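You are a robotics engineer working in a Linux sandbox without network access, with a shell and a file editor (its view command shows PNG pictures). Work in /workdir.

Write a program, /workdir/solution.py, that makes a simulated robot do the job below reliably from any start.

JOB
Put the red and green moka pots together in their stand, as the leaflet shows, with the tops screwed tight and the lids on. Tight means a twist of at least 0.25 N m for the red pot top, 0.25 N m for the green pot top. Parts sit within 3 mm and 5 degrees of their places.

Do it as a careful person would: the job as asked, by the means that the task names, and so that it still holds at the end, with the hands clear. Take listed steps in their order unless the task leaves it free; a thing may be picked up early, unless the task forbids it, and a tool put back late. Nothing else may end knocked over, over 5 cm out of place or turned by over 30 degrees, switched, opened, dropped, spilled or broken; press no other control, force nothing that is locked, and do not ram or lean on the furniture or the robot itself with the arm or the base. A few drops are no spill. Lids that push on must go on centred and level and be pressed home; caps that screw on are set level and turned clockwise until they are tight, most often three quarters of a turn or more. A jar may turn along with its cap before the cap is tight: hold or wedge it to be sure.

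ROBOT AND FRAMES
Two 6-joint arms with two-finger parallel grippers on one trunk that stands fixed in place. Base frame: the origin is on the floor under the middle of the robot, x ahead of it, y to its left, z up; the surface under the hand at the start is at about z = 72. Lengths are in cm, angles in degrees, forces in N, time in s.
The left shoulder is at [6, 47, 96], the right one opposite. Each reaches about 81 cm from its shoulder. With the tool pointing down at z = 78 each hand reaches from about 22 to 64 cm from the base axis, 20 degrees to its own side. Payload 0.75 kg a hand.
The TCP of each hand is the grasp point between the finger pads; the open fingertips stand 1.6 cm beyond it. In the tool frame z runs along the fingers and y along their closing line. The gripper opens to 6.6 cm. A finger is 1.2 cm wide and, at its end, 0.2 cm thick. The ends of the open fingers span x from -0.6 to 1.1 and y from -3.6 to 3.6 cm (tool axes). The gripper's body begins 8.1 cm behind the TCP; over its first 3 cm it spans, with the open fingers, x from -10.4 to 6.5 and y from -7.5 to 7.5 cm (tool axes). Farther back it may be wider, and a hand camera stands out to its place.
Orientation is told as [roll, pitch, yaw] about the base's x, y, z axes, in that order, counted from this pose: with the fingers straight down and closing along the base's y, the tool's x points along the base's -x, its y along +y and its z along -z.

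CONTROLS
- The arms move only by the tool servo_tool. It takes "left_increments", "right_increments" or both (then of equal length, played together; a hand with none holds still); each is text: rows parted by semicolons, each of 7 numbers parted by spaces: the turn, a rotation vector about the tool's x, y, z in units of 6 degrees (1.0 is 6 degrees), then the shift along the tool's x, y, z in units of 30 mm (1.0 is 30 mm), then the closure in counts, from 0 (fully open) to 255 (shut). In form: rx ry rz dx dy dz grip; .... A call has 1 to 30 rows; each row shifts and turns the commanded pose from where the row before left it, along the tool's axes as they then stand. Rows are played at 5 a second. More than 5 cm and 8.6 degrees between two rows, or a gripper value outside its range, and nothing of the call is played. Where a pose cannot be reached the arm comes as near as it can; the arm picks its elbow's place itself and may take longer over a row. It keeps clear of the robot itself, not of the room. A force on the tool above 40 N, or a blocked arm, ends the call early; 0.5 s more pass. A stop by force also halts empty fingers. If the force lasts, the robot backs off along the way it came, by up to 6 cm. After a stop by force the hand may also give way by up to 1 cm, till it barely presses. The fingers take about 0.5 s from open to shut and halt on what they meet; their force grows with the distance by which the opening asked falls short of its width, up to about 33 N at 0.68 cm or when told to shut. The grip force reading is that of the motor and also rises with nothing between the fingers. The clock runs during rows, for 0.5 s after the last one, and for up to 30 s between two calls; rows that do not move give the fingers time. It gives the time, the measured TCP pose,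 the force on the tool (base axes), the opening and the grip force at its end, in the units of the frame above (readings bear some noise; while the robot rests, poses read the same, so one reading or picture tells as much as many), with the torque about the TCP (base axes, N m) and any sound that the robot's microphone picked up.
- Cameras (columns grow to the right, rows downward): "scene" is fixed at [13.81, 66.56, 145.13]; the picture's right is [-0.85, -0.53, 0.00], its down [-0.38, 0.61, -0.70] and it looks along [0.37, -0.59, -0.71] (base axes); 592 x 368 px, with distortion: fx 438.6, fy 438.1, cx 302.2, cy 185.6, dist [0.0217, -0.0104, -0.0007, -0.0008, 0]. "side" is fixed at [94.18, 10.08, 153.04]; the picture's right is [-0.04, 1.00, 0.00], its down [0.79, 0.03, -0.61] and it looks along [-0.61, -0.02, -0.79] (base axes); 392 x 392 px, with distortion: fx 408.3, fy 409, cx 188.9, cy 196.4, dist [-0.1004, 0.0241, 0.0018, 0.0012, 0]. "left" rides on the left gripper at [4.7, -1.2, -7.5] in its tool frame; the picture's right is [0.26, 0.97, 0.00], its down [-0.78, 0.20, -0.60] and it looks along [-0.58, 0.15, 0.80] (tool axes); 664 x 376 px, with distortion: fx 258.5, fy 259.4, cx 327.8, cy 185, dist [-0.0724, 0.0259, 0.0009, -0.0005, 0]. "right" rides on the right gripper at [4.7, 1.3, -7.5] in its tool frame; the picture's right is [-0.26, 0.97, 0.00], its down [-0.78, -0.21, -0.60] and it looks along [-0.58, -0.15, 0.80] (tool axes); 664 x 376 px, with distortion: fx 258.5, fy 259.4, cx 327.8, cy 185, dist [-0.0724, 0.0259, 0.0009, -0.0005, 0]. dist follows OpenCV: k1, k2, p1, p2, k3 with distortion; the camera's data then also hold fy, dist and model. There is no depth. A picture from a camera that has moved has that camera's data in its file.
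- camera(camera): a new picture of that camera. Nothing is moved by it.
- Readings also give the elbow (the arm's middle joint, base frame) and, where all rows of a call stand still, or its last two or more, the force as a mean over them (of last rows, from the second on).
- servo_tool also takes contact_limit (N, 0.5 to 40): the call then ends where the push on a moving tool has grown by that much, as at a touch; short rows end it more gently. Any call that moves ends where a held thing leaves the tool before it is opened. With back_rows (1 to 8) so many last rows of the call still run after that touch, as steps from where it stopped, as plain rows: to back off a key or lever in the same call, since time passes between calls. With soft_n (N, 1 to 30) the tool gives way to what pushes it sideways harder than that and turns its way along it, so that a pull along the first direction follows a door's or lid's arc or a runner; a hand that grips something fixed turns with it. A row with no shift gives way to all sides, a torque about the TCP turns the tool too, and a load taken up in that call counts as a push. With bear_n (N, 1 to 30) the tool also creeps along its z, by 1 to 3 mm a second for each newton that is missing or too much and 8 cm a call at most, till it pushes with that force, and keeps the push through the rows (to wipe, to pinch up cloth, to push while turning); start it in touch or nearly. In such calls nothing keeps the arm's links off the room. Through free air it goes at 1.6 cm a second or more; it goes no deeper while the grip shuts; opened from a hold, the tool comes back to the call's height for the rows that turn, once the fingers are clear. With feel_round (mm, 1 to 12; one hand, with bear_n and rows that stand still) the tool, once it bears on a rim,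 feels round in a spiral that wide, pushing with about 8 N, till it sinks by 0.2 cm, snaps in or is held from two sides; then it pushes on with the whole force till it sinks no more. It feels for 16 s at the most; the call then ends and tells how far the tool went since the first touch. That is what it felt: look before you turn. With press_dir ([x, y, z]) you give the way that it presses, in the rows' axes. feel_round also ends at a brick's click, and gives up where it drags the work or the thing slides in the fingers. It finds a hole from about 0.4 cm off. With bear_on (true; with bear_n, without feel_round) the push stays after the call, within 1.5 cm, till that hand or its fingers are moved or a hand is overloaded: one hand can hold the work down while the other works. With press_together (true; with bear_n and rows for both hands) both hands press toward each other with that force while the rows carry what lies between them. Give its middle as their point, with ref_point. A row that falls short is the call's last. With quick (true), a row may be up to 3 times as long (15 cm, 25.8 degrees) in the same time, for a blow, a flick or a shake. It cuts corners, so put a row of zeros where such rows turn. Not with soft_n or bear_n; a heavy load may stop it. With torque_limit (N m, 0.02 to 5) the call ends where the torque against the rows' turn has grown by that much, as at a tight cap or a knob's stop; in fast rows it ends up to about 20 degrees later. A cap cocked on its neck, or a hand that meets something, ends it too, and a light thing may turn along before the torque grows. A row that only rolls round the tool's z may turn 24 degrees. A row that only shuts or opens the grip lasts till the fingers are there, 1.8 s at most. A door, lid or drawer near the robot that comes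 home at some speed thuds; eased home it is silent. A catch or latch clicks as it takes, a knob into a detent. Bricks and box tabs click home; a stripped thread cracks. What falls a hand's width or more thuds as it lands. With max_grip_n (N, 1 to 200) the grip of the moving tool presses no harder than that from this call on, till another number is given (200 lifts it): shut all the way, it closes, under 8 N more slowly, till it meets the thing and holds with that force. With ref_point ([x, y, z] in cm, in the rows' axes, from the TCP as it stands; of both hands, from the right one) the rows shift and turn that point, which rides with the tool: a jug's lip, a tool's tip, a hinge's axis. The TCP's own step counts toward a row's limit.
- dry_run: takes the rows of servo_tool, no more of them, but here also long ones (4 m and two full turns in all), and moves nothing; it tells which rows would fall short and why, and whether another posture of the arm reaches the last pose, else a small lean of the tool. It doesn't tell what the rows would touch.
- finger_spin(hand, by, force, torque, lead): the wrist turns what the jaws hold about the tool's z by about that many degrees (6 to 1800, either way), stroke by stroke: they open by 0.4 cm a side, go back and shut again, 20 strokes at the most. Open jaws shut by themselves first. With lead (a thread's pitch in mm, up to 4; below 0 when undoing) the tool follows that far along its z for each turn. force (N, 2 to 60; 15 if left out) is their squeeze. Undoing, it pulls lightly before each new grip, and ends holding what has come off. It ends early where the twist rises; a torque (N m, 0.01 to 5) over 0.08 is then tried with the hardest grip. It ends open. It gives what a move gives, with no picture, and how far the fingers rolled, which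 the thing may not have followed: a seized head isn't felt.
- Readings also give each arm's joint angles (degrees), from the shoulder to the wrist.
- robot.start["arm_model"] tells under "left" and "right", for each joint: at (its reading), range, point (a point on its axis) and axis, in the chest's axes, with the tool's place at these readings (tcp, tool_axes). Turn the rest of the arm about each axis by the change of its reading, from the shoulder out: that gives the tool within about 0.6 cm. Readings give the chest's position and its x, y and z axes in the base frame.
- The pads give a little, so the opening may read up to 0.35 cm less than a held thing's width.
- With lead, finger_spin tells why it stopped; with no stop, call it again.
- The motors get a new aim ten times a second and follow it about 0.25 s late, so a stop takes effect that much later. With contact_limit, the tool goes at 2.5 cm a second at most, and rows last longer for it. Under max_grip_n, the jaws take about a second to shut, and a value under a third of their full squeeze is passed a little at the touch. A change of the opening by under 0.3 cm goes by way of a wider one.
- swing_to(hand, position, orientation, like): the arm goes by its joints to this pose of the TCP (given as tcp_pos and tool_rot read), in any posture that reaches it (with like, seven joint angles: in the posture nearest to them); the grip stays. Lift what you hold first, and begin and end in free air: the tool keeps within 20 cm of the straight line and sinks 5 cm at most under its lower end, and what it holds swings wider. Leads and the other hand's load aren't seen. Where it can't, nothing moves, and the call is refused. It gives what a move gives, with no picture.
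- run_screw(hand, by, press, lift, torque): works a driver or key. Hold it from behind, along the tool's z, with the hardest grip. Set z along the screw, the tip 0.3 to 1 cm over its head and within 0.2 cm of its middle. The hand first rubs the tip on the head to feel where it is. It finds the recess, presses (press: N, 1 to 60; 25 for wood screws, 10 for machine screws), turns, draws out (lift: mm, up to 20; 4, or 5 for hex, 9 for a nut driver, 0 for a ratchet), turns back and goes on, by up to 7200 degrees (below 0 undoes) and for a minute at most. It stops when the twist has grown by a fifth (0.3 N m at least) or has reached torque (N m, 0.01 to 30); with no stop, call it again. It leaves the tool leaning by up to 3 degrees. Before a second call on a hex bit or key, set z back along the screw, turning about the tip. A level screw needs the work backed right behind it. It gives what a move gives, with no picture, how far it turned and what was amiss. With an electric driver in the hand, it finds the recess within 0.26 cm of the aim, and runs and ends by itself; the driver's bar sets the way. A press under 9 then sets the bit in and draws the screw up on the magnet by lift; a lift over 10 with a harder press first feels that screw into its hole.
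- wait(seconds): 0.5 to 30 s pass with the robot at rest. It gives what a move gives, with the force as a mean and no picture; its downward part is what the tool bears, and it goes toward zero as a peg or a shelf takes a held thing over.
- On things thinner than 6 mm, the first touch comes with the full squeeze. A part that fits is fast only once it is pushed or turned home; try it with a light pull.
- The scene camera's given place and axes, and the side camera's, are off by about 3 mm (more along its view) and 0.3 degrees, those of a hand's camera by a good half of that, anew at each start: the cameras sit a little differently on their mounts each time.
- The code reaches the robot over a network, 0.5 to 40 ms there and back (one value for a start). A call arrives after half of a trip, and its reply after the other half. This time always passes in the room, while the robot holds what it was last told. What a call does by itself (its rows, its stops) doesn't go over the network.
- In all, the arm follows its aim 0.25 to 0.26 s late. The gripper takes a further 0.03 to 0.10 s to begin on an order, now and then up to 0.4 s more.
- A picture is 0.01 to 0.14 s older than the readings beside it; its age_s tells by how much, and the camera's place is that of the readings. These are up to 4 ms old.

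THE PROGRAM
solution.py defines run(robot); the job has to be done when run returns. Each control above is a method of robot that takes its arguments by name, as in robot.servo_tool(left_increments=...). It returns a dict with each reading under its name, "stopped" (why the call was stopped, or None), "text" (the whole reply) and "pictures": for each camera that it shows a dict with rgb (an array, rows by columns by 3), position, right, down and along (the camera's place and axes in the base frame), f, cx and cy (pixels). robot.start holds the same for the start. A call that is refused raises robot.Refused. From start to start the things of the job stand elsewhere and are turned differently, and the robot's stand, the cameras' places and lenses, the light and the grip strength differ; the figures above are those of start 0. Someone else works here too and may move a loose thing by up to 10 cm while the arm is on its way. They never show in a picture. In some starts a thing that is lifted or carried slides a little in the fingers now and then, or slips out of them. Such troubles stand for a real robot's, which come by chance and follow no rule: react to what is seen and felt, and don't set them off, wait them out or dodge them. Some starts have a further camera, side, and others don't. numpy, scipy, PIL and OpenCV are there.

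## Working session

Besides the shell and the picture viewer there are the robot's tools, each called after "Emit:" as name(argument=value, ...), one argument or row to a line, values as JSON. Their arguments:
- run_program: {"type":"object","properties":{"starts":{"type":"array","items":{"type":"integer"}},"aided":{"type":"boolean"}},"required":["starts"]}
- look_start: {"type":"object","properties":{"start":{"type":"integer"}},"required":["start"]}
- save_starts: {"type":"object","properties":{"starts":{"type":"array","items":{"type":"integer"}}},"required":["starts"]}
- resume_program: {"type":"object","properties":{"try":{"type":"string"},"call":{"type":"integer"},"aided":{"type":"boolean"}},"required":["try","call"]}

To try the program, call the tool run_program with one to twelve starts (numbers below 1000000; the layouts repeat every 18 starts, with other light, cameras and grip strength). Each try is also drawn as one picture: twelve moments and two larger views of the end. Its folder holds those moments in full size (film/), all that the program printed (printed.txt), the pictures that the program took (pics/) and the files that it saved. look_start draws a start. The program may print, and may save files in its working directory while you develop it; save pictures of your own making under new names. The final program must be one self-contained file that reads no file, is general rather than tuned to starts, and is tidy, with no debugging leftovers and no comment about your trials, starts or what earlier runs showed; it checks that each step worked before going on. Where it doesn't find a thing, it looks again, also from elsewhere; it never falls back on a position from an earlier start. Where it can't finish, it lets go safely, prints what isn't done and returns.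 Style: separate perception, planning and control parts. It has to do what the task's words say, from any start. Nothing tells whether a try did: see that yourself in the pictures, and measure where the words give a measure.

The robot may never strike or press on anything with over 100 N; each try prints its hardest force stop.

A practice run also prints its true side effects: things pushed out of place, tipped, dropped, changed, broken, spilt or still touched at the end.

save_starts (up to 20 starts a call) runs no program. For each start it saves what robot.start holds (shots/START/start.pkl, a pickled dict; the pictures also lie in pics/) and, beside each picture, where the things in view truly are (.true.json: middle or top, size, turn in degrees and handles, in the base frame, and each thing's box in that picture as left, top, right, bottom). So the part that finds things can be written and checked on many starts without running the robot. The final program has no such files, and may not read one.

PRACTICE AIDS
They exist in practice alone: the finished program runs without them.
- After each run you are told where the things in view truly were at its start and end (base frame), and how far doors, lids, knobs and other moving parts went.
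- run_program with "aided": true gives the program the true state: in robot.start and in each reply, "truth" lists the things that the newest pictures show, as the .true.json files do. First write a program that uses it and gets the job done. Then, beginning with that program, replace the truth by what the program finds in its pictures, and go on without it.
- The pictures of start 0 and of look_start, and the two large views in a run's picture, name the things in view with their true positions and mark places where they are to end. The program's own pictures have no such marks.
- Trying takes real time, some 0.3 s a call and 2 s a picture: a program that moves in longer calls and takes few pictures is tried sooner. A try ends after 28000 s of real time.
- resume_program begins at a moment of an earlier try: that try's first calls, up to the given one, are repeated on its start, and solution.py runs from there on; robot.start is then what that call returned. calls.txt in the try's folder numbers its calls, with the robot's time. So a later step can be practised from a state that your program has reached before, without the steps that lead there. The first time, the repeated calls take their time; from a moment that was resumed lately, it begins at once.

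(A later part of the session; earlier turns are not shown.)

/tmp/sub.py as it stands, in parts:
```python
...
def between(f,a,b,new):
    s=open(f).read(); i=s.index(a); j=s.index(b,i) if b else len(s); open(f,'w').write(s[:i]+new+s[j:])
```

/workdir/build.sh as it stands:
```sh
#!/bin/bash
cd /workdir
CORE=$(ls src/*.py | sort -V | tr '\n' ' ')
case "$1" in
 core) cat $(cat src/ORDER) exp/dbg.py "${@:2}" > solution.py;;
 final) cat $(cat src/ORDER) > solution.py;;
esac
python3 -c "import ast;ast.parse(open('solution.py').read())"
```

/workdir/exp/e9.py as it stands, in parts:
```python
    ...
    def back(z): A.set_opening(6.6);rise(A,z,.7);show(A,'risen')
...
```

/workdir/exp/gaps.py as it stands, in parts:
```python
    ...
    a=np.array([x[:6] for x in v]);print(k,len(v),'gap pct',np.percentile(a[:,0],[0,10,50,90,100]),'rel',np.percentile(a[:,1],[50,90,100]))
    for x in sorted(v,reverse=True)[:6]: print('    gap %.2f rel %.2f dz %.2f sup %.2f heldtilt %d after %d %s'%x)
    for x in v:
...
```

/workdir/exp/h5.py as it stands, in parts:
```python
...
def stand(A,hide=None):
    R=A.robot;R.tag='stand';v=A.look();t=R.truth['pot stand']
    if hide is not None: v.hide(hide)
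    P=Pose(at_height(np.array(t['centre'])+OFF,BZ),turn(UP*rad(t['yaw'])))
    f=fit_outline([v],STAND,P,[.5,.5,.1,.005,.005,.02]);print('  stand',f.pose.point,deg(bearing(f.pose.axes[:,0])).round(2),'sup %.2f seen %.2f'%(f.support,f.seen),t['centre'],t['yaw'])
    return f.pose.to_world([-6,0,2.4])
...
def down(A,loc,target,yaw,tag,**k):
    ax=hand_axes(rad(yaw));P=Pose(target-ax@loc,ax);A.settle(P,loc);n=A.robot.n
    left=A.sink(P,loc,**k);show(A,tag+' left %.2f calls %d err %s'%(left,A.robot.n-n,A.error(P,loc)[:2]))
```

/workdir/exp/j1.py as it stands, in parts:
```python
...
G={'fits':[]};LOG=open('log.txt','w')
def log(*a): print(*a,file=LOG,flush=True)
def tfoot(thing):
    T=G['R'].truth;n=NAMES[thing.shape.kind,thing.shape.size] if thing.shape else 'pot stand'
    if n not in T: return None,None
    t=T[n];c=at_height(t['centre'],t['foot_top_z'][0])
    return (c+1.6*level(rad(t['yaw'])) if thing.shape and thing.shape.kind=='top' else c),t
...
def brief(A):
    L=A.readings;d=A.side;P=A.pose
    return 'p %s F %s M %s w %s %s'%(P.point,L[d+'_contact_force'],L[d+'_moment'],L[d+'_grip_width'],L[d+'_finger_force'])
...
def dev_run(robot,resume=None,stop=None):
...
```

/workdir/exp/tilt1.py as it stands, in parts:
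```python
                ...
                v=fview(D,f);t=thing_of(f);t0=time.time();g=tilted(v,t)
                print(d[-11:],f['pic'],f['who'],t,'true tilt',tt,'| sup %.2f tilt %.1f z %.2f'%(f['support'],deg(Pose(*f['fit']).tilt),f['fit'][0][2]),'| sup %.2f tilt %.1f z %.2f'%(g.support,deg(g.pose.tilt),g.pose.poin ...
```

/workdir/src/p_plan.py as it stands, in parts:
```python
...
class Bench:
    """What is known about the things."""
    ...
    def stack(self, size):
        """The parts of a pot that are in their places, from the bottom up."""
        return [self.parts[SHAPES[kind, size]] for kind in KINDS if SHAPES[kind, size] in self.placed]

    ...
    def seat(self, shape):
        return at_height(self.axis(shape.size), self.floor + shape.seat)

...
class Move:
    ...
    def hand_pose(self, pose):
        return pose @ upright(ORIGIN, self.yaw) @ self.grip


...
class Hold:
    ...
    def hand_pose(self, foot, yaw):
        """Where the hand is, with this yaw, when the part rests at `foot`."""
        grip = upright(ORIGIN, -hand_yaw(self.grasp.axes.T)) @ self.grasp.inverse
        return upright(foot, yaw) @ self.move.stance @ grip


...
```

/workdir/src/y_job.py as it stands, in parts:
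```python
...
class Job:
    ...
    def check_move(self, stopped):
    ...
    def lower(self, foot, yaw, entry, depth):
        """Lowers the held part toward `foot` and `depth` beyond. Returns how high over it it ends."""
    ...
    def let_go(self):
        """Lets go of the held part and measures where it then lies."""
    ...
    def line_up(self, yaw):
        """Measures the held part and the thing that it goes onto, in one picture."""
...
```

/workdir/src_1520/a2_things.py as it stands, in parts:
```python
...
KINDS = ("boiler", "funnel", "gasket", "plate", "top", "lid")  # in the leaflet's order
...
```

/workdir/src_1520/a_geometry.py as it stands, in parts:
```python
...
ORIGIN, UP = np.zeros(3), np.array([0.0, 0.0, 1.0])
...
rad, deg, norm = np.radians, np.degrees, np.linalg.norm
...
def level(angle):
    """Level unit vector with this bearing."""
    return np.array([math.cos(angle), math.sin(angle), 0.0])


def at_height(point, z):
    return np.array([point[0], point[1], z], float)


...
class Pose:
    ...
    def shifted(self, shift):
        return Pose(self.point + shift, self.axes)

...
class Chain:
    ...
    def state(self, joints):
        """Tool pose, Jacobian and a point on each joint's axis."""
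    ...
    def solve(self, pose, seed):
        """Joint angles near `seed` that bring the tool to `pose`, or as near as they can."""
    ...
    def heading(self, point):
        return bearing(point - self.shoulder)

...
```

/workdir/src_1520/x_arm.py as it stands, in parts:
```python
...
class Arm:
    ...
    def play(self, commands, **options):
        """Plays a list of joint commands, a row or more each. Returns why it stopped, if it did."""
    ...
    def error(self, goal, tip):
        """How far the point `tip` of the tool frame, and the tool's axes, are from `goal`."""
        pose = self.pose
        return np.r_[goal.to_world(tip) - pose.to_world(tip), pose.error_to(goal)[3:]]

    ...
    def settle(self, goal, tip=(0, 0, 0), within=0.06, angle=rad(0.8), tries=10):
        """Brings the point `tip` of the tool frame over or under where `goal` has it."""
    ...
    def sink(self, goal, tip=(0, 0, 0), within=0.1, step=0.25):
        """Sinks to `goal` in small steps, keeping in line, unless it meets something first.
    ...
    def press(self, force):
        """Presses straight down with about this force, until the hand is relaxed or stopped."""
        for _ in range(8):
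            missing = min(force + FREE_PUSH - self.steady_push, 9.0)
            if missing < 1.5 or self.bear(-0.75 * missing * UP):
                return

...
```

View /workdir/v/m.png

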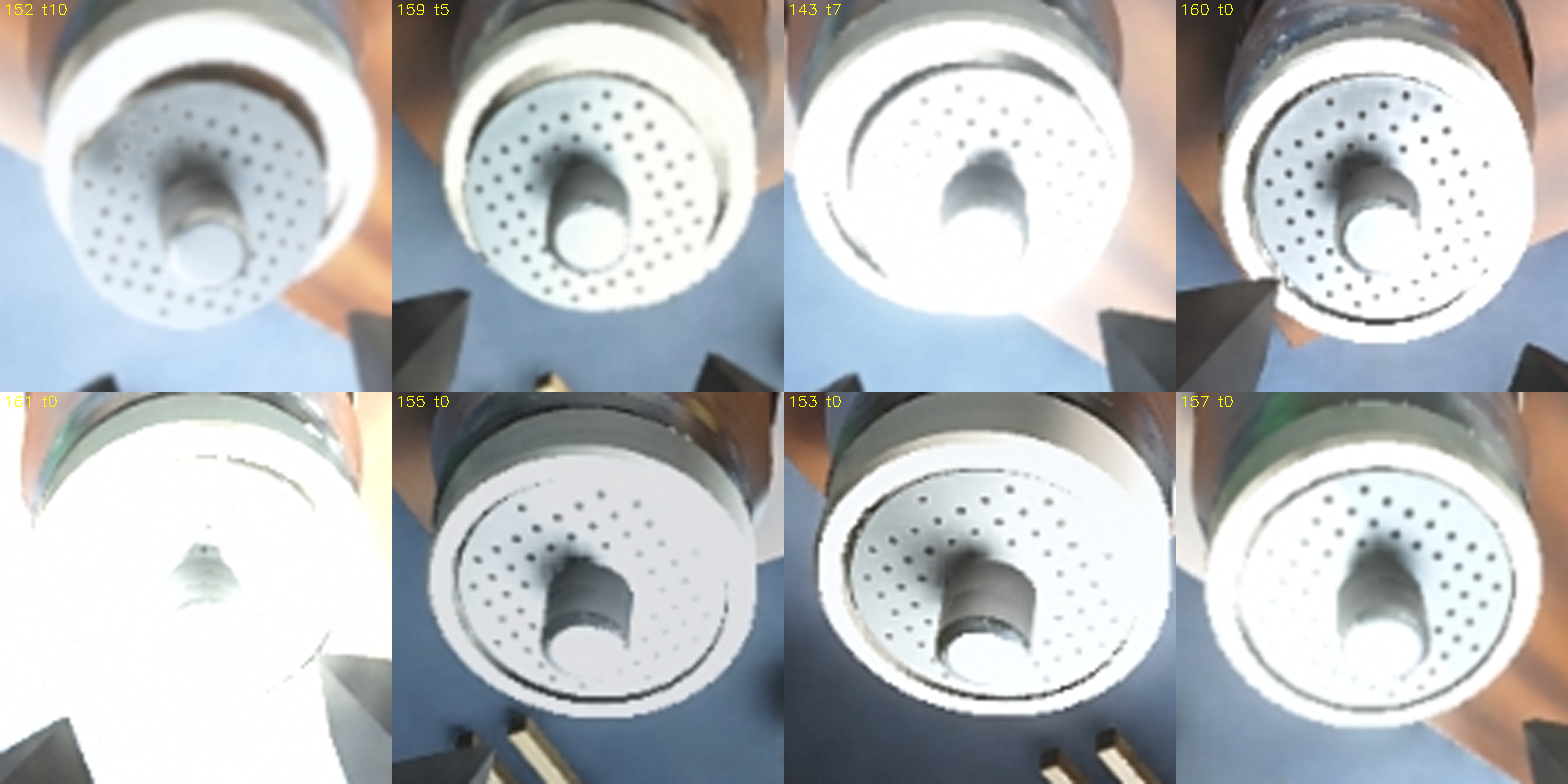

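```bash
cd /workdir && cp -r src src_1600 && python3 - <<'E'
import sys;sys.path.insert(0,'exp');from sub import *
between('src/x_arm.py','    def nudge(','    def settle(','''    def correction(self, error, tip, sink=0.0):
        """The joints' step against the error, sideways and in angle, and `sink` cm down."""
        pose, jacobian, _ = self.chain.state(self.joints + self.calibration.offsets)
        jacobian[:3] += np.cross(jacobian[3:].T, pose.axes @ tip).T
        weight = 1 / np.r_[0.04, 0.04, 0.4, rad([0.6, 0.6, 0.6])]
        rows = np.vstack([jacobian * weight[:, None], np.diag(1 / rad([1.0, 0.01, 1.0, 1.0, 1.0, 1.0]))])
        wanted = np.r_[error * [1, 1, 0, 1, 1, 1] * weight, np.zeros(6)]
        return np.linalg.solve(jacobian, [0, 0, -sink, 0, 0, 0]) + np.linalg.lstsq(rows, wanted, rcond=None)[0]

    def nudge(self, error, tip, sink=0.0):
        return self.play([self.command + self.correction(0.6 * error, tip, sink)])

    def rub(self, tip, radius):
        """Moves the point `tip` of the tool frame round in a level spiral, out to `radius` and back."""
        radii = radius * np.interp(range(26), (0, 10, 18, 25), (0.3, 1.0, 1.0, 0.0))
        shifts = [np.r_[radius * level(rad(45) * row), ORIGIN] for row, radius in enumerate(radii)]
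        return self.play([self.command + self.correction(shift, tip) for shift in shifts])

''')
E
cat exp/sub.py; sed -n '/def correction/,/def sink/p' src/x_arm.py; cat exp/drop3.py | head -50; cat exp/go.py
```

```text
import os
os.chdir('/workdir')
def sub(f,a,b,n=1):
    s=open(f).read(); assert s.count(a)>=1,(f,a); open(f,'w').write(s.replace(a,b) if n==0 else s.replace(a,b,n))
def between(f,a,b,new):
    s=open(f).read(); i=s.index(a); j=s.index(b,i) if b else len(s); open(f,'w').write(s[:i]+new+s[j:])
    def correction(self, error, tip, sink=0.0):
        """The joints' step against the error, sideways and in angle, and `sink` cm down."""
        pose, jacobian, _ = self.chain.state(self.joints + self.calibration.offsets)
        jacobian[:3] += np.cross(jacobian[3:].T, pose.axes @ tip).T
        weight = 1 / np.r_[0.04, 0.04, 0.4, rad([0.6, 0.6, 0.6])]
        rows = np.vstack([jacobian * weight[:, None], np.diag(1 / rad([1.0, 0.01, 1.0, 1.0, 1.0, 1.0]))])
        wanted = np.r_[error * [1, 1, 0, 1, 1, 1] * weight, np.zeros(6)]
        return np.linalg.solve(jacobian, [0, 0, -sink, 0, 0, 0]) + np.linalg.lstsq(rows, wanted, rcond=None)[0]

    def nudge(self, error, tip, sink=0.0):
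        return self.play([self.command + self.correction(0.6 * error, tip, sink)])

    def rub(self, tip, radius):
        """Moves the point `tip` of the tool frame round in a level spiral, out to `radius` and back."""
        radii = radius * np.interp(range(26), (0, 10, 18, 25), (0.3, 1.0, 1.0, 0.0))
        shifts = [np.r_[radius * level(rad(45) * row), ORIGIN] for row, radius in enumerate(radii)]
        return self.play([self.command + self.correction(shift, tip) for shift in shifts])

    def settle(self, goal, tip=(0, 0, 0), within=0.06, angle=rad(0.8), tries=10):
        """Brings the point `tip` of the tool frame over or under where `goal` has it."""
        for attempt in range(tries + 1):
            error = self.error(goal, tip)
            if norm(error[:2]) < within and norm(error[3:]) < angle:
                return True
            if attempt == tries or self.nudge(error, tip):
                return False

    def sink(self, goal, tip=(0, 0, 0), within=0.1, step=0.25):
# drop parts on purpose, let the job recover
def fumble(job,rng,lo=50,hi=62):
    A=job.arm;h=job.hold;part=h.part;b=job.bench;kind=part.shape.kind;l0=math.atan2(h.move.grip.axes[0,2],-h.move.grip.axes[2,2])
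    s=rng.uniform(0,1)**2;aim=part.pose.point*(1-s)+b.seat(part.shape)*s
    aim=b.board.pose.to_world(np.clip(b.board.pose.to_local(aim),[-17,-9,0],[17,6,0]))
    if kind!='funnel':
        o=b.obstacles([part]).cylinders;aim=max((p for p in b.free_spots(part) if abs(b.board.pose.to_local(p)[1])<9 and norm((p-A.chain.shoulder)[:2])<60),key=lambda p:(np.hypot(p[0]-o[:,0],p[1]-o[:,1])-o[:,2]).min(),default=aim)
    lean=rad(rng.uniform(lo,hi)) if kind!='funnel' else l0+rad(rng.uniform(8,25))
    if kind!='funnel': lean=np.clip(l0-lean,rad(-42),1)
    best=None
    for _ in range(60):
        yaw=A.chain.heading(aim)+rad(rng.uniform(-130,130))
        p=job.planner.raised(Pose(at_height(aim,b.floor+5),hand_axes(yaw,lean)),*job.hand_and_load())
        if A.chain.slack(p.shifted(UP*8))>2 and 25<deg(A.chain.bend(p))<112: best=p;break
        aim=aim-0.3*level(A.chain.heading(aim))
    if best: job.travel(best);A.move(best.shifted(-UP*1.2),.5)
    part.pose=A.pose@h.grasp;job.hold=None;A.set_opening(6.6);A.rest(8);A.move(A.pose.shifted(UP*6),1.5);A.aim_opening(1.5)
_step=Job.step
def step(job):
    b=job.bench
    if 'todo' not in G:
        rng=G['rng']=np.random.default_rng(int(abs(b.stand.pose.point[0])*1000))
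        G['top']=SHAPES['top',SIZES[rng.integers(2)]]
        G['todo']={SHAPES['funnel','large'],SHAPES['funnel','small'],SHAPES['boiler',SIZES[rng.integers(2)]],G['top']}
    if job.hold and job.hold.part.shape in G['todo']:
        part=job.hold.part;G['todo'].remove(part.shape);log('FUMBLE',part);fumble(job,G['rng']);raise Setback(f'DROPPED {part}',part)
    if len(b.placed)>=4 and not job.hold:
        top=b.parts[G['top']];b_step(job)
        if top.shape in G['todo'] or top.fallen: job.pick(top);return True
        print('all recovered');return False
    return _step(job)
Job.step=step
Job.left_undone=lambda j:['experiment']
def run(robot): dev_run(robot)
def run(robot): dev_run(robot)
```

```bash
cd /workdir && cat > exp/rub1.py <<'E'
# set gaskets and plates again and again, off-centre on purpose, with and without rubbing
MOST_STEPS,MOST_SETBACKS=200,30
TR=collections.Counter();N={'small':7,'large':4};OUT=open('rub.txt','w')
_pu=Job.pick_upright
def pick_upright(job,part,move):
    if G.get('force') is part:
        s=Bench.settle;Bench.settle=lambda b,p:False
        try: return _pu(job,part,move)
        finally: Bench.settle=s
    return _pu(job,part,move)
Job.pick_upright=pick_upright
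_pip=Job.put_in_place
def put_in_place(job,yaw):
    hold,arm,bench=job.hold,job.arm,job.bench;part,shape=hold.part,hold.part.shape
    if shape.kind not in('gasket','plate'): return _pip(job,yaw)
    rng=G.setdefault('rng',np.random.default_rng(int(abs(bench.stand.pose.point[0])*1000)))
    job.line_up(yaw);TR[shape]+=1;last=TR[shape]>=N[shape.size]
    off=0 if last else rng.choice([0,.18,.18,.3,.3]);r=rng.choice([.25,.4]) if last else rng.choice([0,.25,.25,.4,.4]);a=rng.uniform(0,2*np.pi)
    h=arm.chain.heading(bench.seat(shape));foot=bench.seat(shape)+off*level(a+h);tip=hold.grasp.point
    g0=job.lower(foot,yaw,shape.entry,0.6);goal=hold.hand_pose(foot,yaw);g1=g0;s0=tfoot(bench.stand)[0]
    if r:
        st=arm.rub(tip,r);log('  rub',r,st,brief(arm))
        goal=goal.shifted(-at_height(arm.error(goal,tip)[:3],0))
        g1=arm.sink(goal.shifted(-UP*.6),tip)-.6
    job.check_move(None);part.pose=arm.pose@hold.grasp
    part.pose=Pose(at_height(part.pose.point,bench.seat(shape)[2]),part.pose.axes)
    arm.press(8.0);g2=-arm.error(goal,tip)[2];lean=deg(arm.pose.tilt);ok=None
    try:
        job.let_go();mt=deg(part.pose.tilt);ok=bench.settle(part)
    finally:
        c,t=tfoot(part);cb,tb=tfoot(bench.stack(shape.size)[0]);cu,tu=tfoot(bench.stack(shape.size)[KINDS.index(shape.kind)-1])
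        print(shape.kind,shape.size,'pic',len(G['R'].log)-1,'off %.2f dir %3.0f r %.2f gaps %.2f %.2f %.2f lean %.0f'%(off,deg(a),r,g0,g1,g2,lean),'true tilt',t['tilt'],'rel %.2f'%norm((c-cb)[:2]),'under',tu['tilt'],'boiler',tb['tilt'],'stand %.1f'%norm(tfoot(bench.stand)[0]-s0),'ok',ok,'mt %.1f'%(mt if ok is not None else -1),file=OUT,flush=True)
    G['force']=None
    if not last or t['tilt']>1: bench.placed.discard(shape);G['force']=part
Job.put_in_place=put_in_place
Job.left_undone=lambda j:['experiment']
def run(robot): dev_run(robot,stop=lambda j:not j.hold and (len(j.bench.placed)>=8 or time.time()-G['t0']>1150))
E
./build.sh core exp/j1.py exp/rub1.py
```

```text
(no output)
```

Emit:
run_program(
  starts=[152,159,143,144,153,155,156,160,161,140],
  aided=true,
)

```text
start 152: the program ran to its end; ended at 1368 s after 1482 calls; force stops 0; side effects: none; picture: runs/039_start152/film.png
truly, at the start (base frame, cm): pot stand middle [46.1, 8.0, 74.4], turned -90.0 degrees; large boiler middle [36.1, 19.8, 76.3], turned -71.0 degrees; large filled funnel middle [57.2, 3.0, 75.9], turned -90.0 degrees; large gasket middle [34.7, 3.4, 73.6], turned -90.0 degrees; large filter plate middle [57.1, 22.0, 74.5], turned -90.0 degrees; red pot lid middle [34.9, 28.4, 74.7], turned 3.0 degrees; small boiler middle [31.1, -3.2, 75.9], turned -177.0 degrees; small filled funnel middle [55.1, 10.3, 75.5], turned 139.0 degrees; small gasket middle [36.6, -13.8, 73.6], turned 104.0 degrees; small filter plate middle [57.2, -6.0, 74.5], turned -90.0 degrees; green pot lid middle [58.7, -13.1, 74.7], turned -25.0 degrees; red pot top middle [45.2, 30.9, 76.9], turned 37.0 degrees; green pot top middle [47.3, -13.0, 76.4], turned -180.0 degrees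; walnut divider middle [37.7, -32.5, 73.0], turned -90.0 degrees; moka parts board middle [45.6, 8.0, 73.4], turned -90.0 degrees; walnut divider middle [55.0, -32.5, 73.0], turned -90.0 degrees
truly, at the end (base frame, cm): pot stand middle [44.7, 10.6, 74.4], turned -89.0 degrees; large boiler middle [44.7, 16.5, 77.8], turned -69.0 degrees; large filled funnel middle [44.7, 16.5, 78.4], turned -90.0 degrees; large gasket middle [44.8, 16.5, 81.0], turned -102.0 degrees; large filter plate middle [44.8, 16.6, 81.8], turned -103.0 degrees; red pot lid middle [34.9, 28.4, 74.7], turned 3.0 degrees; small boiler middle [44.9, 4.5, 77.4], turned -168.0 degrees; small filled funnel middle [44.9, 4.6, 78.0], turned 130.0 degrees; small gasket middle [44.9, 4.6, 80.2], turned 149.0 degrees; small filter plate middle [44.9, 4.6, 81.0], turned -77.0 degrees; green pot lid middle [58.8, -13.1, 74.7], turned -25.0 degrees; red pot top middle [45.2, 30.9, 76.9], turned 37.0 degrees; green pot top middle [47.4, -13.0, 76.4], turned -180.0 degrees; yellow bar cloth middle [35.4, 45.4, 74.1]; walnut divider middle [37.7, -32.5, 73.0], turned -90.0 degrees; red napkin middle [51.1, 44.2, 73.6]
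Stopped: dev stop
Not done: experiment
calls 1482 pics 142 t 1368.1 real 1082

start 159: the program ran to its end; ended at 1147 s after 1253 calls; force stops 0; side effects: none; picture: runs/039_start159/film.png
truly, at the start (base frame, cm): pot stand middle [40.5, 17.0, 74.4], turned -90.0 degrees; large boiler middle [29.0, 30.7, 76.3], turned -90.0 degrees; large filled funnel middle [49.1, 20.6, 75.9], turned 68.0 degrees; large gasket middle [28.0, 14.0, 73.6], turned 29.0 degrees; large filter plate middle [51.5, 31.0, 74.5], turned -90.0 degrees; red pot lid middle [26.1, 42.7, 74.7], turned -2.0 degrees; small boiler middle [29.0, 3.3, 75.9], turned -90.0 degrees; small filled funnel middle [35.5, 2.7, 75.5], turned -87.0 degrees; small gasket middle [29.0, 21.5, 73.6], turned -90.0 degrees; small filter plate middle [51.5, 3.0, 74.5], turned -90.0 degrees; green pot lid middle [27.9, -5.7, 74.7], turned -104.0 degrees; red pot top middle [42.9, 36.3, 76.9], turned 86.0 degrees; green pot top middle [46.7, -5.5, 76.4], turned 24.0 degrees; walnut divider middle [32.7, -22.5, 73.0], turned -90.0 degrees; walnut divider middle [50.0, -22.5, 73.0], turned -90.0 degrees; moka parts board middle [40.0, 17.0, 73.4], turned -90.0 degrees
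truly, at the end (base frame, cm): pot stand middle [40.7, 16.8, 74.4], turned -90.0 degrees; large boiler middle [40.8, 22.8, 77.8], turned -91.0 degrees; large filled funnel middle [40.9, 22.8, 78.4], turned 68.0 degrees; large gasket middle [40.9, 22.9, 81.0], turned 49.0 degrees; large filter plate middle [40.8, 22.9, 81.8], turned -109.0 degrees; red pot lid middle [26.1, 42.7, 74.7], turned -2.0 degrees; small boiler middle [40.8, 10.7, 77.4], turned -96.0 degrees; small filled funnel middle [40.8, 10.6, 78.0], turned -90.0 degrees; small gasket middle [40.8, 10.7, 80.2], turned -116.0 degrees; small filter plate middle [40.7, 10.7, 81.0], turned -103.0 degrees; green pot lid middle [27.9, -5.7, 74.7], turned -104.0 degrees; red pot top middle [42.9, 36.3, 76.9], turned 86.0 degrees; green pot top middle [46.7, -5.6, 76.4], turned 24.0 degrees; yellow bar cloth middle [30.3, 55.5, 74.1]; red napkin middle [46.1, 54.3, 73.6]; walnut divider middle [32.7, -22.5, 73.0], turned -90.0 degrees
Stopped: dev stop
Not done: experiment
calls 1253 pics 128 t 1147.1 real 937

start 143: the program ran to its end; ended at 1240 s after 1287 calls; force stops 0; side effects: none; picture: runs/039_start143/film.png
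truly, at the start (base frame, cm): pot stand middle [44.9, 6.9, 74.4], turned -91.0 degrees; large boiler middle [33.5, 20.8, 76.3], turned -91.0 degrees; large filled funnel middle [53.4, -13.9, 75.9], turned 26.0 degrees; large gasket middle [32.3, -0.5, 73.6], turned 74.0 degrees; large filter plate middle [56.0, 20.8, 74.5], turned -91.0 degrees; red pot lid middle [33.7, 30.1, 74.7], turned -91.0 degrees; small boiler middle [30.3, -8.8, 75.9], turned -180.0 degrees; small filled funnel middle [55.6, 27.1, 75.5], turned 107.0 degrees; small gasket middle [32.9, 9.7, 73.6], turned -174.0 degrees; small filter plate middle [55.7, -7.2, 74.5], turned -91.0 degrees; green pot lid middle [30.4, -16.5, 74.7], turned -2.0 degrees; red pot top middle [44.6, 29.0, 76.9], turned 104.0 degrees; green pot top middle [43.9, -10.3, 76.4], turned 51.0 degrees; walnut divider middle [37.7, -32.5, 73.0], turned -90.0 degrees; walnut divider middle [55.0, -32.5, 73.0], turned -90.0 degrees; moka parts board middle [44.4, 6.9, 73.4], turned -91.0 degrees
truly, at the end (base frame, cm): pot stand middle [42.0, 8.3, 74.4], turned -90.0 degrees; large boiler middle [42.2, 14.3, 77.8], turned -91.0 degrees; large filled funnel middle [42.2, 14.3, 78.4], turned 25.0 degrees; large gasket middle [42.2, 14.3, 81.0], turned 58.0 degrees; large filter plate middle [42.2, 14.4, 81.8], turned -99.0 degrees; red pot lid middle [33.7, 30.0, 74.7], turned -91.0 degrees; small boiler middle [42.1, 2.3, 77.4], turned -176.0 degrees; small filled funnel middle [42.1, 2.3, 78.0], turned 74.0 degrees; small gasket middle [42.1, 2.3, 80.2], turned 141.0 degrees; small filter plate middle [42.1, 2.3, 81.0], turned -75.0 degrees; green pot lid middle [30.5, -16.5, 74.7], turned -2.0 degrees; red pot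 top middle [44.6, 29.0, 76.9], turned 104.0 degrees; green pot top middle [44.0, -10.4, 76.4], turned 51.0 degrees; yellow bar cloth middle [35.4, 45.4, 74.1]; walnut divider middle [37.7, -32.5, 73.0], turned -90.0 degrees; red napkin middle [51.1, 44.2, 73.6]
Stopped: dev stop
Not done: experiment
calls 1287 pics 130 t 1240.1 real 924

start 144: the program ran to its end; ended at 866 s after 819 calls; force stops 0; side effects: none; picture: runs/039_start144/film.png
truly, at the start (base frame, cm): pot stand middle [44.9, 9.1, 74.4], turned -90.0 degrees; large boiler middle [33.3, 22.7, 76.3], turned -90.0 degrees; large filled funnel middle [57.7, 32.8, 75.9], turned -165.0 degrees; large gasket middle [33.4, 4.5, 73.6], turned -90.0 degrees; large filter plate middle [55.8, 23.1, 74.5], turned -90.0 degrees; red pot lid middle [31.0, 32.5, 74.7], turned -89.0 degrees; small boiler middle [36.0, -4.4, 75.9], turned -176.0 degrees; small filled funnel middle [55.4, -13.8, 75.5], turned 5.0 degrees; small gasket middle [33.3, 13.5, 73.6], turned -90.0 degrees; small filter plate middle [55.9, -4.9, 74.5], turned -90.0 degrees; green pot lid middle [35.3, -14.2, 74.7], turned 120.0 degrees; red pot top middle [45.8, 30.1, 76.9], turned -180.0 degrees; green pot top middle [46.0, -11.9, 76.4], turned -180.0 degrees; moka parts board middle [44.4, 9.1, 73.4], turned -90.0 degrees; yellow bar cloth middle [35.4, 45.4, 74.1]; walnut divider middle [37.7, -32.5, 73.0], turned -90.0 degrees
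truly, at the end (base frame, cm): pot stand middle [41.8, 9.3, 74.4], turned -89.0 degrees; large boiler middle [41.7, 15.3, 77.8], turned -90.0 degrees; large filled funnel middle [41.7, 15.2, 78.4], turned 172.0 degrees; large gasket middle [41.8, 15.3, 81.0], turned -118.0 degrees; large filter plate middle [55.8, 23.1, 74.5], turned -90.0 degrees; red pot lid middle [31.1, 32.5, 74.7], turned -89.0 degrees; small boiler middle [42.0, 3.3, 77.4], turned -149.0 degrees; small filled funnel middle [42.1, 3.3, 78.0], turned 33.0 degrees; small gasket middle [43.2, 3.3, 80.2], turned -126.0 degrees; small filter plate middle [55.9, -4.9, 74.5], turned -90.0 degrees; green pot lid middle [35.3, -14.2, 74.7], turned 120.0 degrees; red pot top middle [45.9, 30.1, 76.9], turned -180.0 degrees; green pot top middle [46.1, -11.9, 76.4], turned -180.0 degrees; yellow bar cloth middle [35.4, 45.4, 74.1]; walnut divider middle [37.7, -32.5, 73.0], turned -90.0 degrees; red napkin middle [51.1, 44.2, 73.6]
Setback: the small gasket didn't stay where it was put
Stopped: the small gasket can't be found
Not done: experiment
calls 819 pics 127 t 865.6 real 618

start 153: the program ran to its end; ended at 1292 s after 1377 calls; force stops 0; side effects: none; picture: runs/039_start153/film.png
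truly, at the start (base frame, cm): pot stand middle [45.5, 12.0, 74.4], turned -90.0 degrees; large boiler middle [35.1, 25.0, 76.3], turned -173.0 degrees; large filled funnel middle [57.9, 12.2, 75.9], turned -94.0 degrees; large gasket middle [34.0, 7.5, 73.6], turned -90.0 degrees; large filter plate middle [56.5, 26.0, 74.5], turned -90.0 degrees; red pot lid middle [45.3, 32.0, 74.7], turned -35.0 degrees; small boiler middle [31.8, -2.2, 75.9], turned 20.0 degrees; small filled funnel middle [54.8, -11.6, 75.5], turned -174.0 degrees; small gasket middle [34.0, 16.5, 73.6], turned -90.0 degrees; small filter plate middle [56.5, -2.0, 74.5], turned -90.0 degrees; green pot lid middle [32.1, -10.6, 74.7], turned 180.0 degrees; red pot top middle [58.5, 35.6, 76.9], turned 87.0 degrees; green pot top middle [46.6, -9.0, 76.4], turned -180.0 degrees; walnut divider middle [37.7, -27.5, 73.0], turned -90.0 degrees; moka parts board middle [45.0, 12.0, 73.4], turned -90.0 degrees; walnut divider middle [55.0, -27.5, 73.0], turned -90.0 degrees
truly, at the end (base frame, cm): pot stand middle [43.1, 9.3, 74.4], turned -90.0 degrees; large boiler middle [43.1, 15.3, 77.8], turned 179.0 degrees; large filled funnel middle [43.1, 15.3, 78.4], turned -113.0 degrees; large gasket middle [43.1, 15.3, 81.0], turned -121.0 degrees; large filter plate middle [43.1, 15.3, 81.8], turned -111.0 degrees; red pot lid middle [45.3, 32.0, 74.7], turned -35.0 degrees; small boiler middle [43.2, 3.2, 77.4], turned 20.0 degrees; small filled funnel middle [43.2, 3.2, 78.0], turned -140.0 degrees; small gasket middle [43.3, 3.2, 80.2], turned -134.0 degrees; small filter plate middle [43.3, 3.2, 81.0], turned -106.0 degrees; green pot lid middle [32.1, -10.7, 74.7], turned 180.0 degrees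; red pot top middle [58.5, 35.6, 76.9], turned 87.0 degrees; green pot top middle [46.6, -9.0, 76.4], turned -180.0 degrees; yellow bar cloth middle [35.4, 50.4, 74.1]; red napkin middle [51.1, 49.2, 73.6]; walnut divider middle [37.7, -27.5, 73.0], turned -90.0 degrees
Setback: the small boiler slipped in the fingers
Setback: the fingers missed the small boiler
Stopped: dev stop
Not done: experiment
calls 1377 pics 143 t 1292.5 real 1019

start 155: the program ran to its end; ended at 1446 s after 1574 calls; force stops 0; side effects: none; picture: runs/039_start155/film.png
truly, at the start (base frame, cm): pot stand middle [45.5, 17.0, 74.4], turned -90.0 degrees; large boiler middle [34.0, 30.7, 76.3], turned -90.0 degrees; large filled funnel middle [56.5, 12.0, 75.9], turned -90.0 degrees; large gasket middle [34.0, 12.5, 73.6], turned -90.0 degrees; large filter plate middle [56.5, 31.0, 74.5], turned -90.0 degrees; red pot lid middle [33.9, 42.9, 74.7], turned -44.0 degrees; small boiler middle [36.6, 4.9, 75.9], turned 8.0 degrees; small filled funnel middle [59.7, 20.2, 75.5], turned 51.0 degrees; small gasket middle [34.9, 20.6, 73.6], turned -72.0 degrees; small filter plate middle [56.5, 3.0, 74.5], turned -90.0 degrees; green pot lid middle [36.9, -4.3, 74.7], turned 160.0 degrees; red pot top middle [53.5, 40.6, 76.9], turned -87.0 degrees; green pot top middle [46.6, -4.0, 76.4], turned -180.0 degrees; moka parts board middle [45.0, 17.0, 73.4], turned -90.0 degrees; walnut divider middle [37.7, -22.5, 73.0], turned -90.0 degrees
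truly, at the end (base frame, cm): pot stand middle [45.9, 16.7, 74.4], turned -89.0 degrees; large boiler middle [46.0, 22.7, 77.8], turned -89.0 degrees; large filled funnel middle [46.0, 22.7, 78.4], turned -76.0 degrees; large gasket middle [46.0, 22.7, 81.0], turned -62.0 degrees; large filter plate middle [46.1, 22.7, 81.8], turned -99.0 degrees; red pot lid middle [33.9, 42.9, 74.7], turned -44.0 degrees; small boiler middle [46.1, 10.7, 77.4], turned -16.0 degrees; small filled funnel middle [46.1, 10.8, 78.0], turned 30.0 degrees; small gasket middle [46.1, 10.7, 80.2], turned -78.0 degrees; small filter plate middle [46.1, 10.8, 81.0], turned -97.0 degrees; green pot lid middle [37.0, -4.3, 74.7], turned 160.0 degrees; red pot top middle [53.6, 40.6, 76.9], turned -87.0 degrees; green pot top middle [46.6, -4.0, 76.4], turned -180.0 degrees; yellow bar cloth middle [35.4, 55.4, 74.1]; red napkin middle [51.1, 54.2, 73.6]; walnut divider middle [37.7, -22.5, 73.0], turned -90.0 degrees
Setback: the fingers met something on their way to the small plate
Setback: the fingers met something on their way to the small plate
Setback: the fingers met something on their way to the small plate
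Setback: the fingers met something on their way to the small plate
Setback: the fingers met something on their way to the small plate
Setback: the fingers met something on their way to the small plate
Setback: the fingers met something on their way to the small plate
Setback: the fingers met something on their way to the small plate
Setback: the fingers met something on their way to the small plate
Setback: the fingers met something on their way to the small plate
Setback: the fingers met something on their way to the small plate
Setback: the fingers met something on their way to the small plate
Setback: the fingers met something on their way to the small plate
Setback: the fingers met something on their way to the small plate
Setback: the fingers met something on their way to the small plate
Setback: the fingers met something on their way to the small plate
Setback: the fingers met something on their way to the small plate
Setback: the fingers met something on their way to the small plate
Setback: the fingers met something on their way to the small plate
Stopped: dev stop
Not done: experiment
calls 1574 pics 155 t 1445.5 real 1179

start 156: the program ran to its end; ended at 1330 s after 1408 calls; force stops 0; side effects: none; picture: runs/039_start156/film.png
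truly, at the start (base frame, cm): pot stand middle [43.9, 7.2, 74.4], turned -90.0 degrees; large boiler middle [32.4, 20.9, 76.3], turned -90.0 degrees; large filled funnel middle [57.2, 14.0, 75.9], turned 171.0 degrees; large gasket middle [40.8, -10.1, 73.6], turned -40.0 degrees; large filter plate middle [54.9, 21.2, 74.5], turned -90.0 degrees; red pot lid middle [36.0, 31.0, 74.7], turned 109.0 degrees; small boiler middle [29.3, -2.8, 75.9], turned 117.0 degrees; small filled funnel middle [56.6, 28.3, 75.5], turned 125.0 degrees; small gasket middle [32.4, 11.7, 73.6], turned -90.0 degrees; small filter plate middle [54.9, -6.8, 74.5], turned -90.0 degrees; green pot lid middle [31.8, -14.6, 74.7], turned 30.0 degrees; red pot top middle [46.4, 26.0, 76.9], turned 74.0 degrees; green pot top middle [51.3, -14.7, 76.4], turned 145.0 degrees; moka parts board middle [43.4, 7.2, 73.4], turned -90.0 degrees; yellow bar cloth middle [35.3, 45.5, 74.1]; walnut divider middle [37.7, -32.5, 73.0], turned -90.0 degrees
truly, at the end (base frame, cm): pot stand middle [40.3, 7.1, 74.4], turned -89.0 degrees; large boiler middle [40.1, 13.1, 77.8], turned -93.0 degrees; large filled funnel middle [40.2, 13.1, 78.4], turned 152.0 degrees; large gasket middle [40.2, 13.1, 81.0], turned 79.0 degrees; large filter plate middle [40.2, 13.1, 81.8], turned -105.0 degrees; red pot lid middle [36.0, 31.0, 74.7], turned 109.0 degrees; small boiler middle [40.5, 1.1, 77.4], turned 123.0 degrees; small filled funnel middle [40.5, 1.1, 78.0], turned 81.0 degrees; small gasket middle [40.4, 1.1, 80.2], turned -145.0 degrees; small filter plate middle [40.5, 1.1, 81.0], turned -83.0 degrees; green pot lid middle [31.8, -14.6, 74.7], turned 30.0 degrees; red pot top middle [46.5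, 26.0, 76.9], turned 74.0 degrees; green pot top middle [51.3, -14.7, 76.4], turned 145.0 degrees; yellow bar cloth middle [35.3, 45.5, 74.1]; walnut divider middle [37.7, -32.5, 73.0], turned -90.0 degrees; red napkin middle [51.1, 44.3, 73.6]
Stopped: dev stop
Not done: experiment
calls 1408 pics 138 t 1329.5 real 982

start 160: the program ran to its end; ended at 804 s after 789 calls; force stops 0; side effects: none; picture: runs/039_start160/film.png
truly, at the start (base frame, cm): pot stand middle [40.2, 23.0, 74.4], turned -90.0 degrees; large boiler middle [28.6, 36.6, 76.3], turned -90.0 degrees; large filled funnel middle [53.8, 20.1, 75.9], turned 148.0 degrees; large gasket middle [29.8, 19.0, 73.6], turned -122.0 degrees; large filter plate middle [51.1, 37.0, 74.5], turned -90.0 degrees; red pot lid middle [28.4, 48.2, 74.7], turned 149.0 degrees; small boiler middle [30.2, 10.3, 75.9], turned -32.0 degrees; small filled funnel middle [54.1, 27.1, 75.5], turned -178.0 degrees; small gasket middle [28.6, 27.4, 73.6], turned -90.0 degrees; small filter plate middle [51.3, 9.0, 74.5], turned -90.0 degrees; green pot lid middle [29.8, -1.1, 74.7], turned -18.0 degrees; red pot top middle [41.5, 45.5, 76.9], turned 125.0 degrees; green pot top middle [42.7, 5.1, 76.4], turned 106.0 degrees; moka parts board middle [39.7, 23.0, 73.4], turned -90.0 degrees; walnut divider middle [32.7, -17.5, 73.0], turned -90.0 degrees; red napkin middle [46.1, 59.3, 73.6]
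truly, at the end (base frame, cm): pot stand middle [40.2, 23.0, 74.4], turned -90.0 degrees; large boiler middle [40.2, 29.1, 77.8], turned -93.0 degrees; large filled funnel middle [40.2, 29.1, 78.4], turned 141.0 degrees; large gasket middle [40.3, 29.1, 81.0], turned -107.0 degrees; large filter plate middle [51.1, 37.0, 74.5], turned -90.0 degrees; red pot lid middle [28.4, 48.2, 74.7], turned 149.0 degrees; small boiler middle [40.3, 17.0, 77.4], turned -21.0 degrees; small filled funnel middle [40.4, 17.0, 78.0], turned 159.0 degrees; small gasket middle [41.8, 19.6, 77.8], turned -35.0 degrees; small filter plate middle [51.3, 9.0, 74.5], turned -90.0 degrees; green pot lid middle [29.8, -1.1, 74.7], turned -18.0 degrees; red pot top middle [41.5, 45.5, 76.9], turned 125.0 degrees; green pot top middle [42.7, 5.1, 76.4], turned 106.0 degrees; yellow bar cloth middle [30.3, 60.5, 74.1]; red napkin middle [46.1, 59.3, 73.6]; moka parts board middle [39.7, 23.0, 73.4], turned -90.0 degrees
Setback: the fingers missed the small gasket
Stopped: the small gasket can't be found
Not done: experiment
calls 789 pics 126 t 803.9 real 575

start 161: the program ran to its end; ended at 708 s after 634 calls; force stops 0; side effects: none; picture: runs/039_start161/film.png
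truly, at the start (base frame, cm): pot stand middle [44.9, 6.9, 74.4], turned -91.0 degrees; large boiler middle [33.5, 20.8, 76.3], turned -91.0 degrees; large filled funnel middle [53.4, -13.9, 75.9], turned 26.0 degrees; large gasket middle [32.3, -0.5, 73.6], turned 74.0 degrees; large filter plate middle [56.0, 20.8, 74.5], turned -91.0 degrees; red pot lid middle [33.7, 30.1, 74.7], turned -91.0 degrees; small boiler middle [30.3, -8.8, 75.9], turned -180.0 degrees; small filled funnel middle [55.6, 27.1, 75.5], turned 107.0 degrees; small gasket middle [32.9, 9.7, 73.6], turned -174.0 degrees; small filter plate middle [55.7, -7.2, 74.5], turned -91.0 degrees; green pot lid middle [30.4, -16.5, 74.7], turned -2.0 degrees; red pot top middle [44.6, 29.0, 76.9], turned 104.0 degrees; green pot top middle [43.9, -10.3, 76.4], turned 51.0 degrees; moka parts board middle [44.4, 6.9, 73.4], turned -91.0 degrees; walnut divider middle [37.7, -32.5, 73.0], turned -90.0 degrees; yellow bar cloth middle [35.4, 45.4, 74.1]
truly, at the end (base frame, cm): pot stand middle [41.6, 8.7, 74.4], turned -90.0 degrees; large boiler middle [48.3, 21.0, 77.3], turned -9.0 degrees; large filled funnel middle [52.3, 15.6, 74.7], turned -15.0 degrees; large gasket middle [52.3, 13.1, 75.7], turned 6.0 degrees; large filter plate middle [56.1, 20.8, 74.5], turned -91.0 degrees; red pot lid middle [33.7, 30.1, 74.7], turned -91.0 degrees; small boiler middle [41.6, 2.6, 77.4], turned -164.0 degrees; small filled funnel middle [41.6, 2.6, 78.0], turned 86.0 degrees; small gasket middle [32.9, 9.7, 73.6], turned -174.0 degrees; small filter plate middle [55.7, -7.2, 74.5], turned -91.0 degrees; green pot lid middle [30.5, -16.5, 74.7], turned -2.0 degrees; red pot top middle [44.6, 29.0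, 76.9], turned 104.0 degrees; green pot top middle [43.9, -10.3, 76.4], turned 51.0 degrees; yellow bar cloth middle [35.4, 45.4, 74.1]; walnut divider middle [37.7, -32.5, 73.0], turned -90.0 degrees; red napkin middle [51.1, 44.2, 73.6]
Setback: the large funnel isn't where it was
Setback: the large funnel isn't where it was
Setback: the large gasket didn't stay where it was put
Stopped: the large gasket can't be found
Not done: experiment
calls 634 pics 121 t 708.0 real 456

start 140: the program ran to its end; ended at 1357 s after 1485 calls; force stops 0; side effects: none; picture: runs/039_start140/film.png
truly, at the start (base frame, cm): pot stand middle [47.6, 11.9, 74.4], turned 86.0 degrees; large boiler middle [34.0, 30.7, 76.3], turned -90.0 degrees; large filled funnel middle [57.7, 38.7, 75.9], turned -178.0 degrees; large gasket middle [34.0, 12.5, 73.6], turned -90.0 degrees; large filter plate middle [56.5, 31.0, 74.5], turned -90.0 degrees; red pot lid middle [34.8, 40.7, 74.7], turned 116.0 degrees; small boiler middle [36.1, 2.2, 75.9], turned -13.0 degrees; small filled funnel middle [43.2, 26.7, 75.5], turned 115.0 degrees; small gasket middle [31.7, 23.2, 73.6], turned -118.0 degrees; small filter plate middle [56.5, 3.0, 74.5], turned -90.0 degrees; green pot lid middle [34.0, -6.0, 74.7], turned -90.0 degrees; red pot top middle [47.4, 40.0, 76.9], turned 54.0 degrees; green pot top middle [51.9, -5.4, 76.4], turned -18.0 degrees; walnut divider middle [37.7, -22.5, 73.0], turned -90.0 degrees; moka parts board middle [45.0, 17.0, 73.4], turned -90.0 degrees; walnut divider middle [55.0, -22.5, 73.0], turned -90.0 degrees
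truly, at the end (base frame, cm): pot stand middle [46.0, 13.0, 74.4], turned 86.0 degrees; large boiler middle [45.6, 7.1, 77.8], turned -107.0 degrees; large filled funnel middle [45.6, 7.1, 78.4], turned 141.0 degrees; large gasket middle [45.7, 7.1, 81.0], turned -84.0 degrees; large filter plate middle [45.8, 7.1, 81.8], turned -120.0 degrees; red pot lid middle [34.8, 40.7, 74.7], turned 116.0 degrees; small boiler middle [46.5, 19.1, 77.4], turned -38.0 degrees; small filled funnel middle [46.4, 19.2, 78.0], turned 96.0 degrees; small gasket middle [46.5, 19.2, 80.2], turned -112.0 degrees; small filter plate middle [46.6, 19.1, 81.0], turned -70.0 degrees; green pot lid middle [34.0, -6.0, 74.7], turned -90.0 degrees; red pot top middle [47.5, 40.0, 76.9], turned 54.0 degrees; green pot top middle [51.9, -5.4, 76.4], turned -18.0 degrees; yellow bar cloth middle [35.3, 55.5, 74.1]; red napkin middle [51.1, 54.3, 73.6]; walnut divider middle [37.7, -22.5, 73.0], turned -90.0 degrees
Stopped: dev stop
Not done: experiment
calls 1485 pics 138 t 1356.7 real 1047
```

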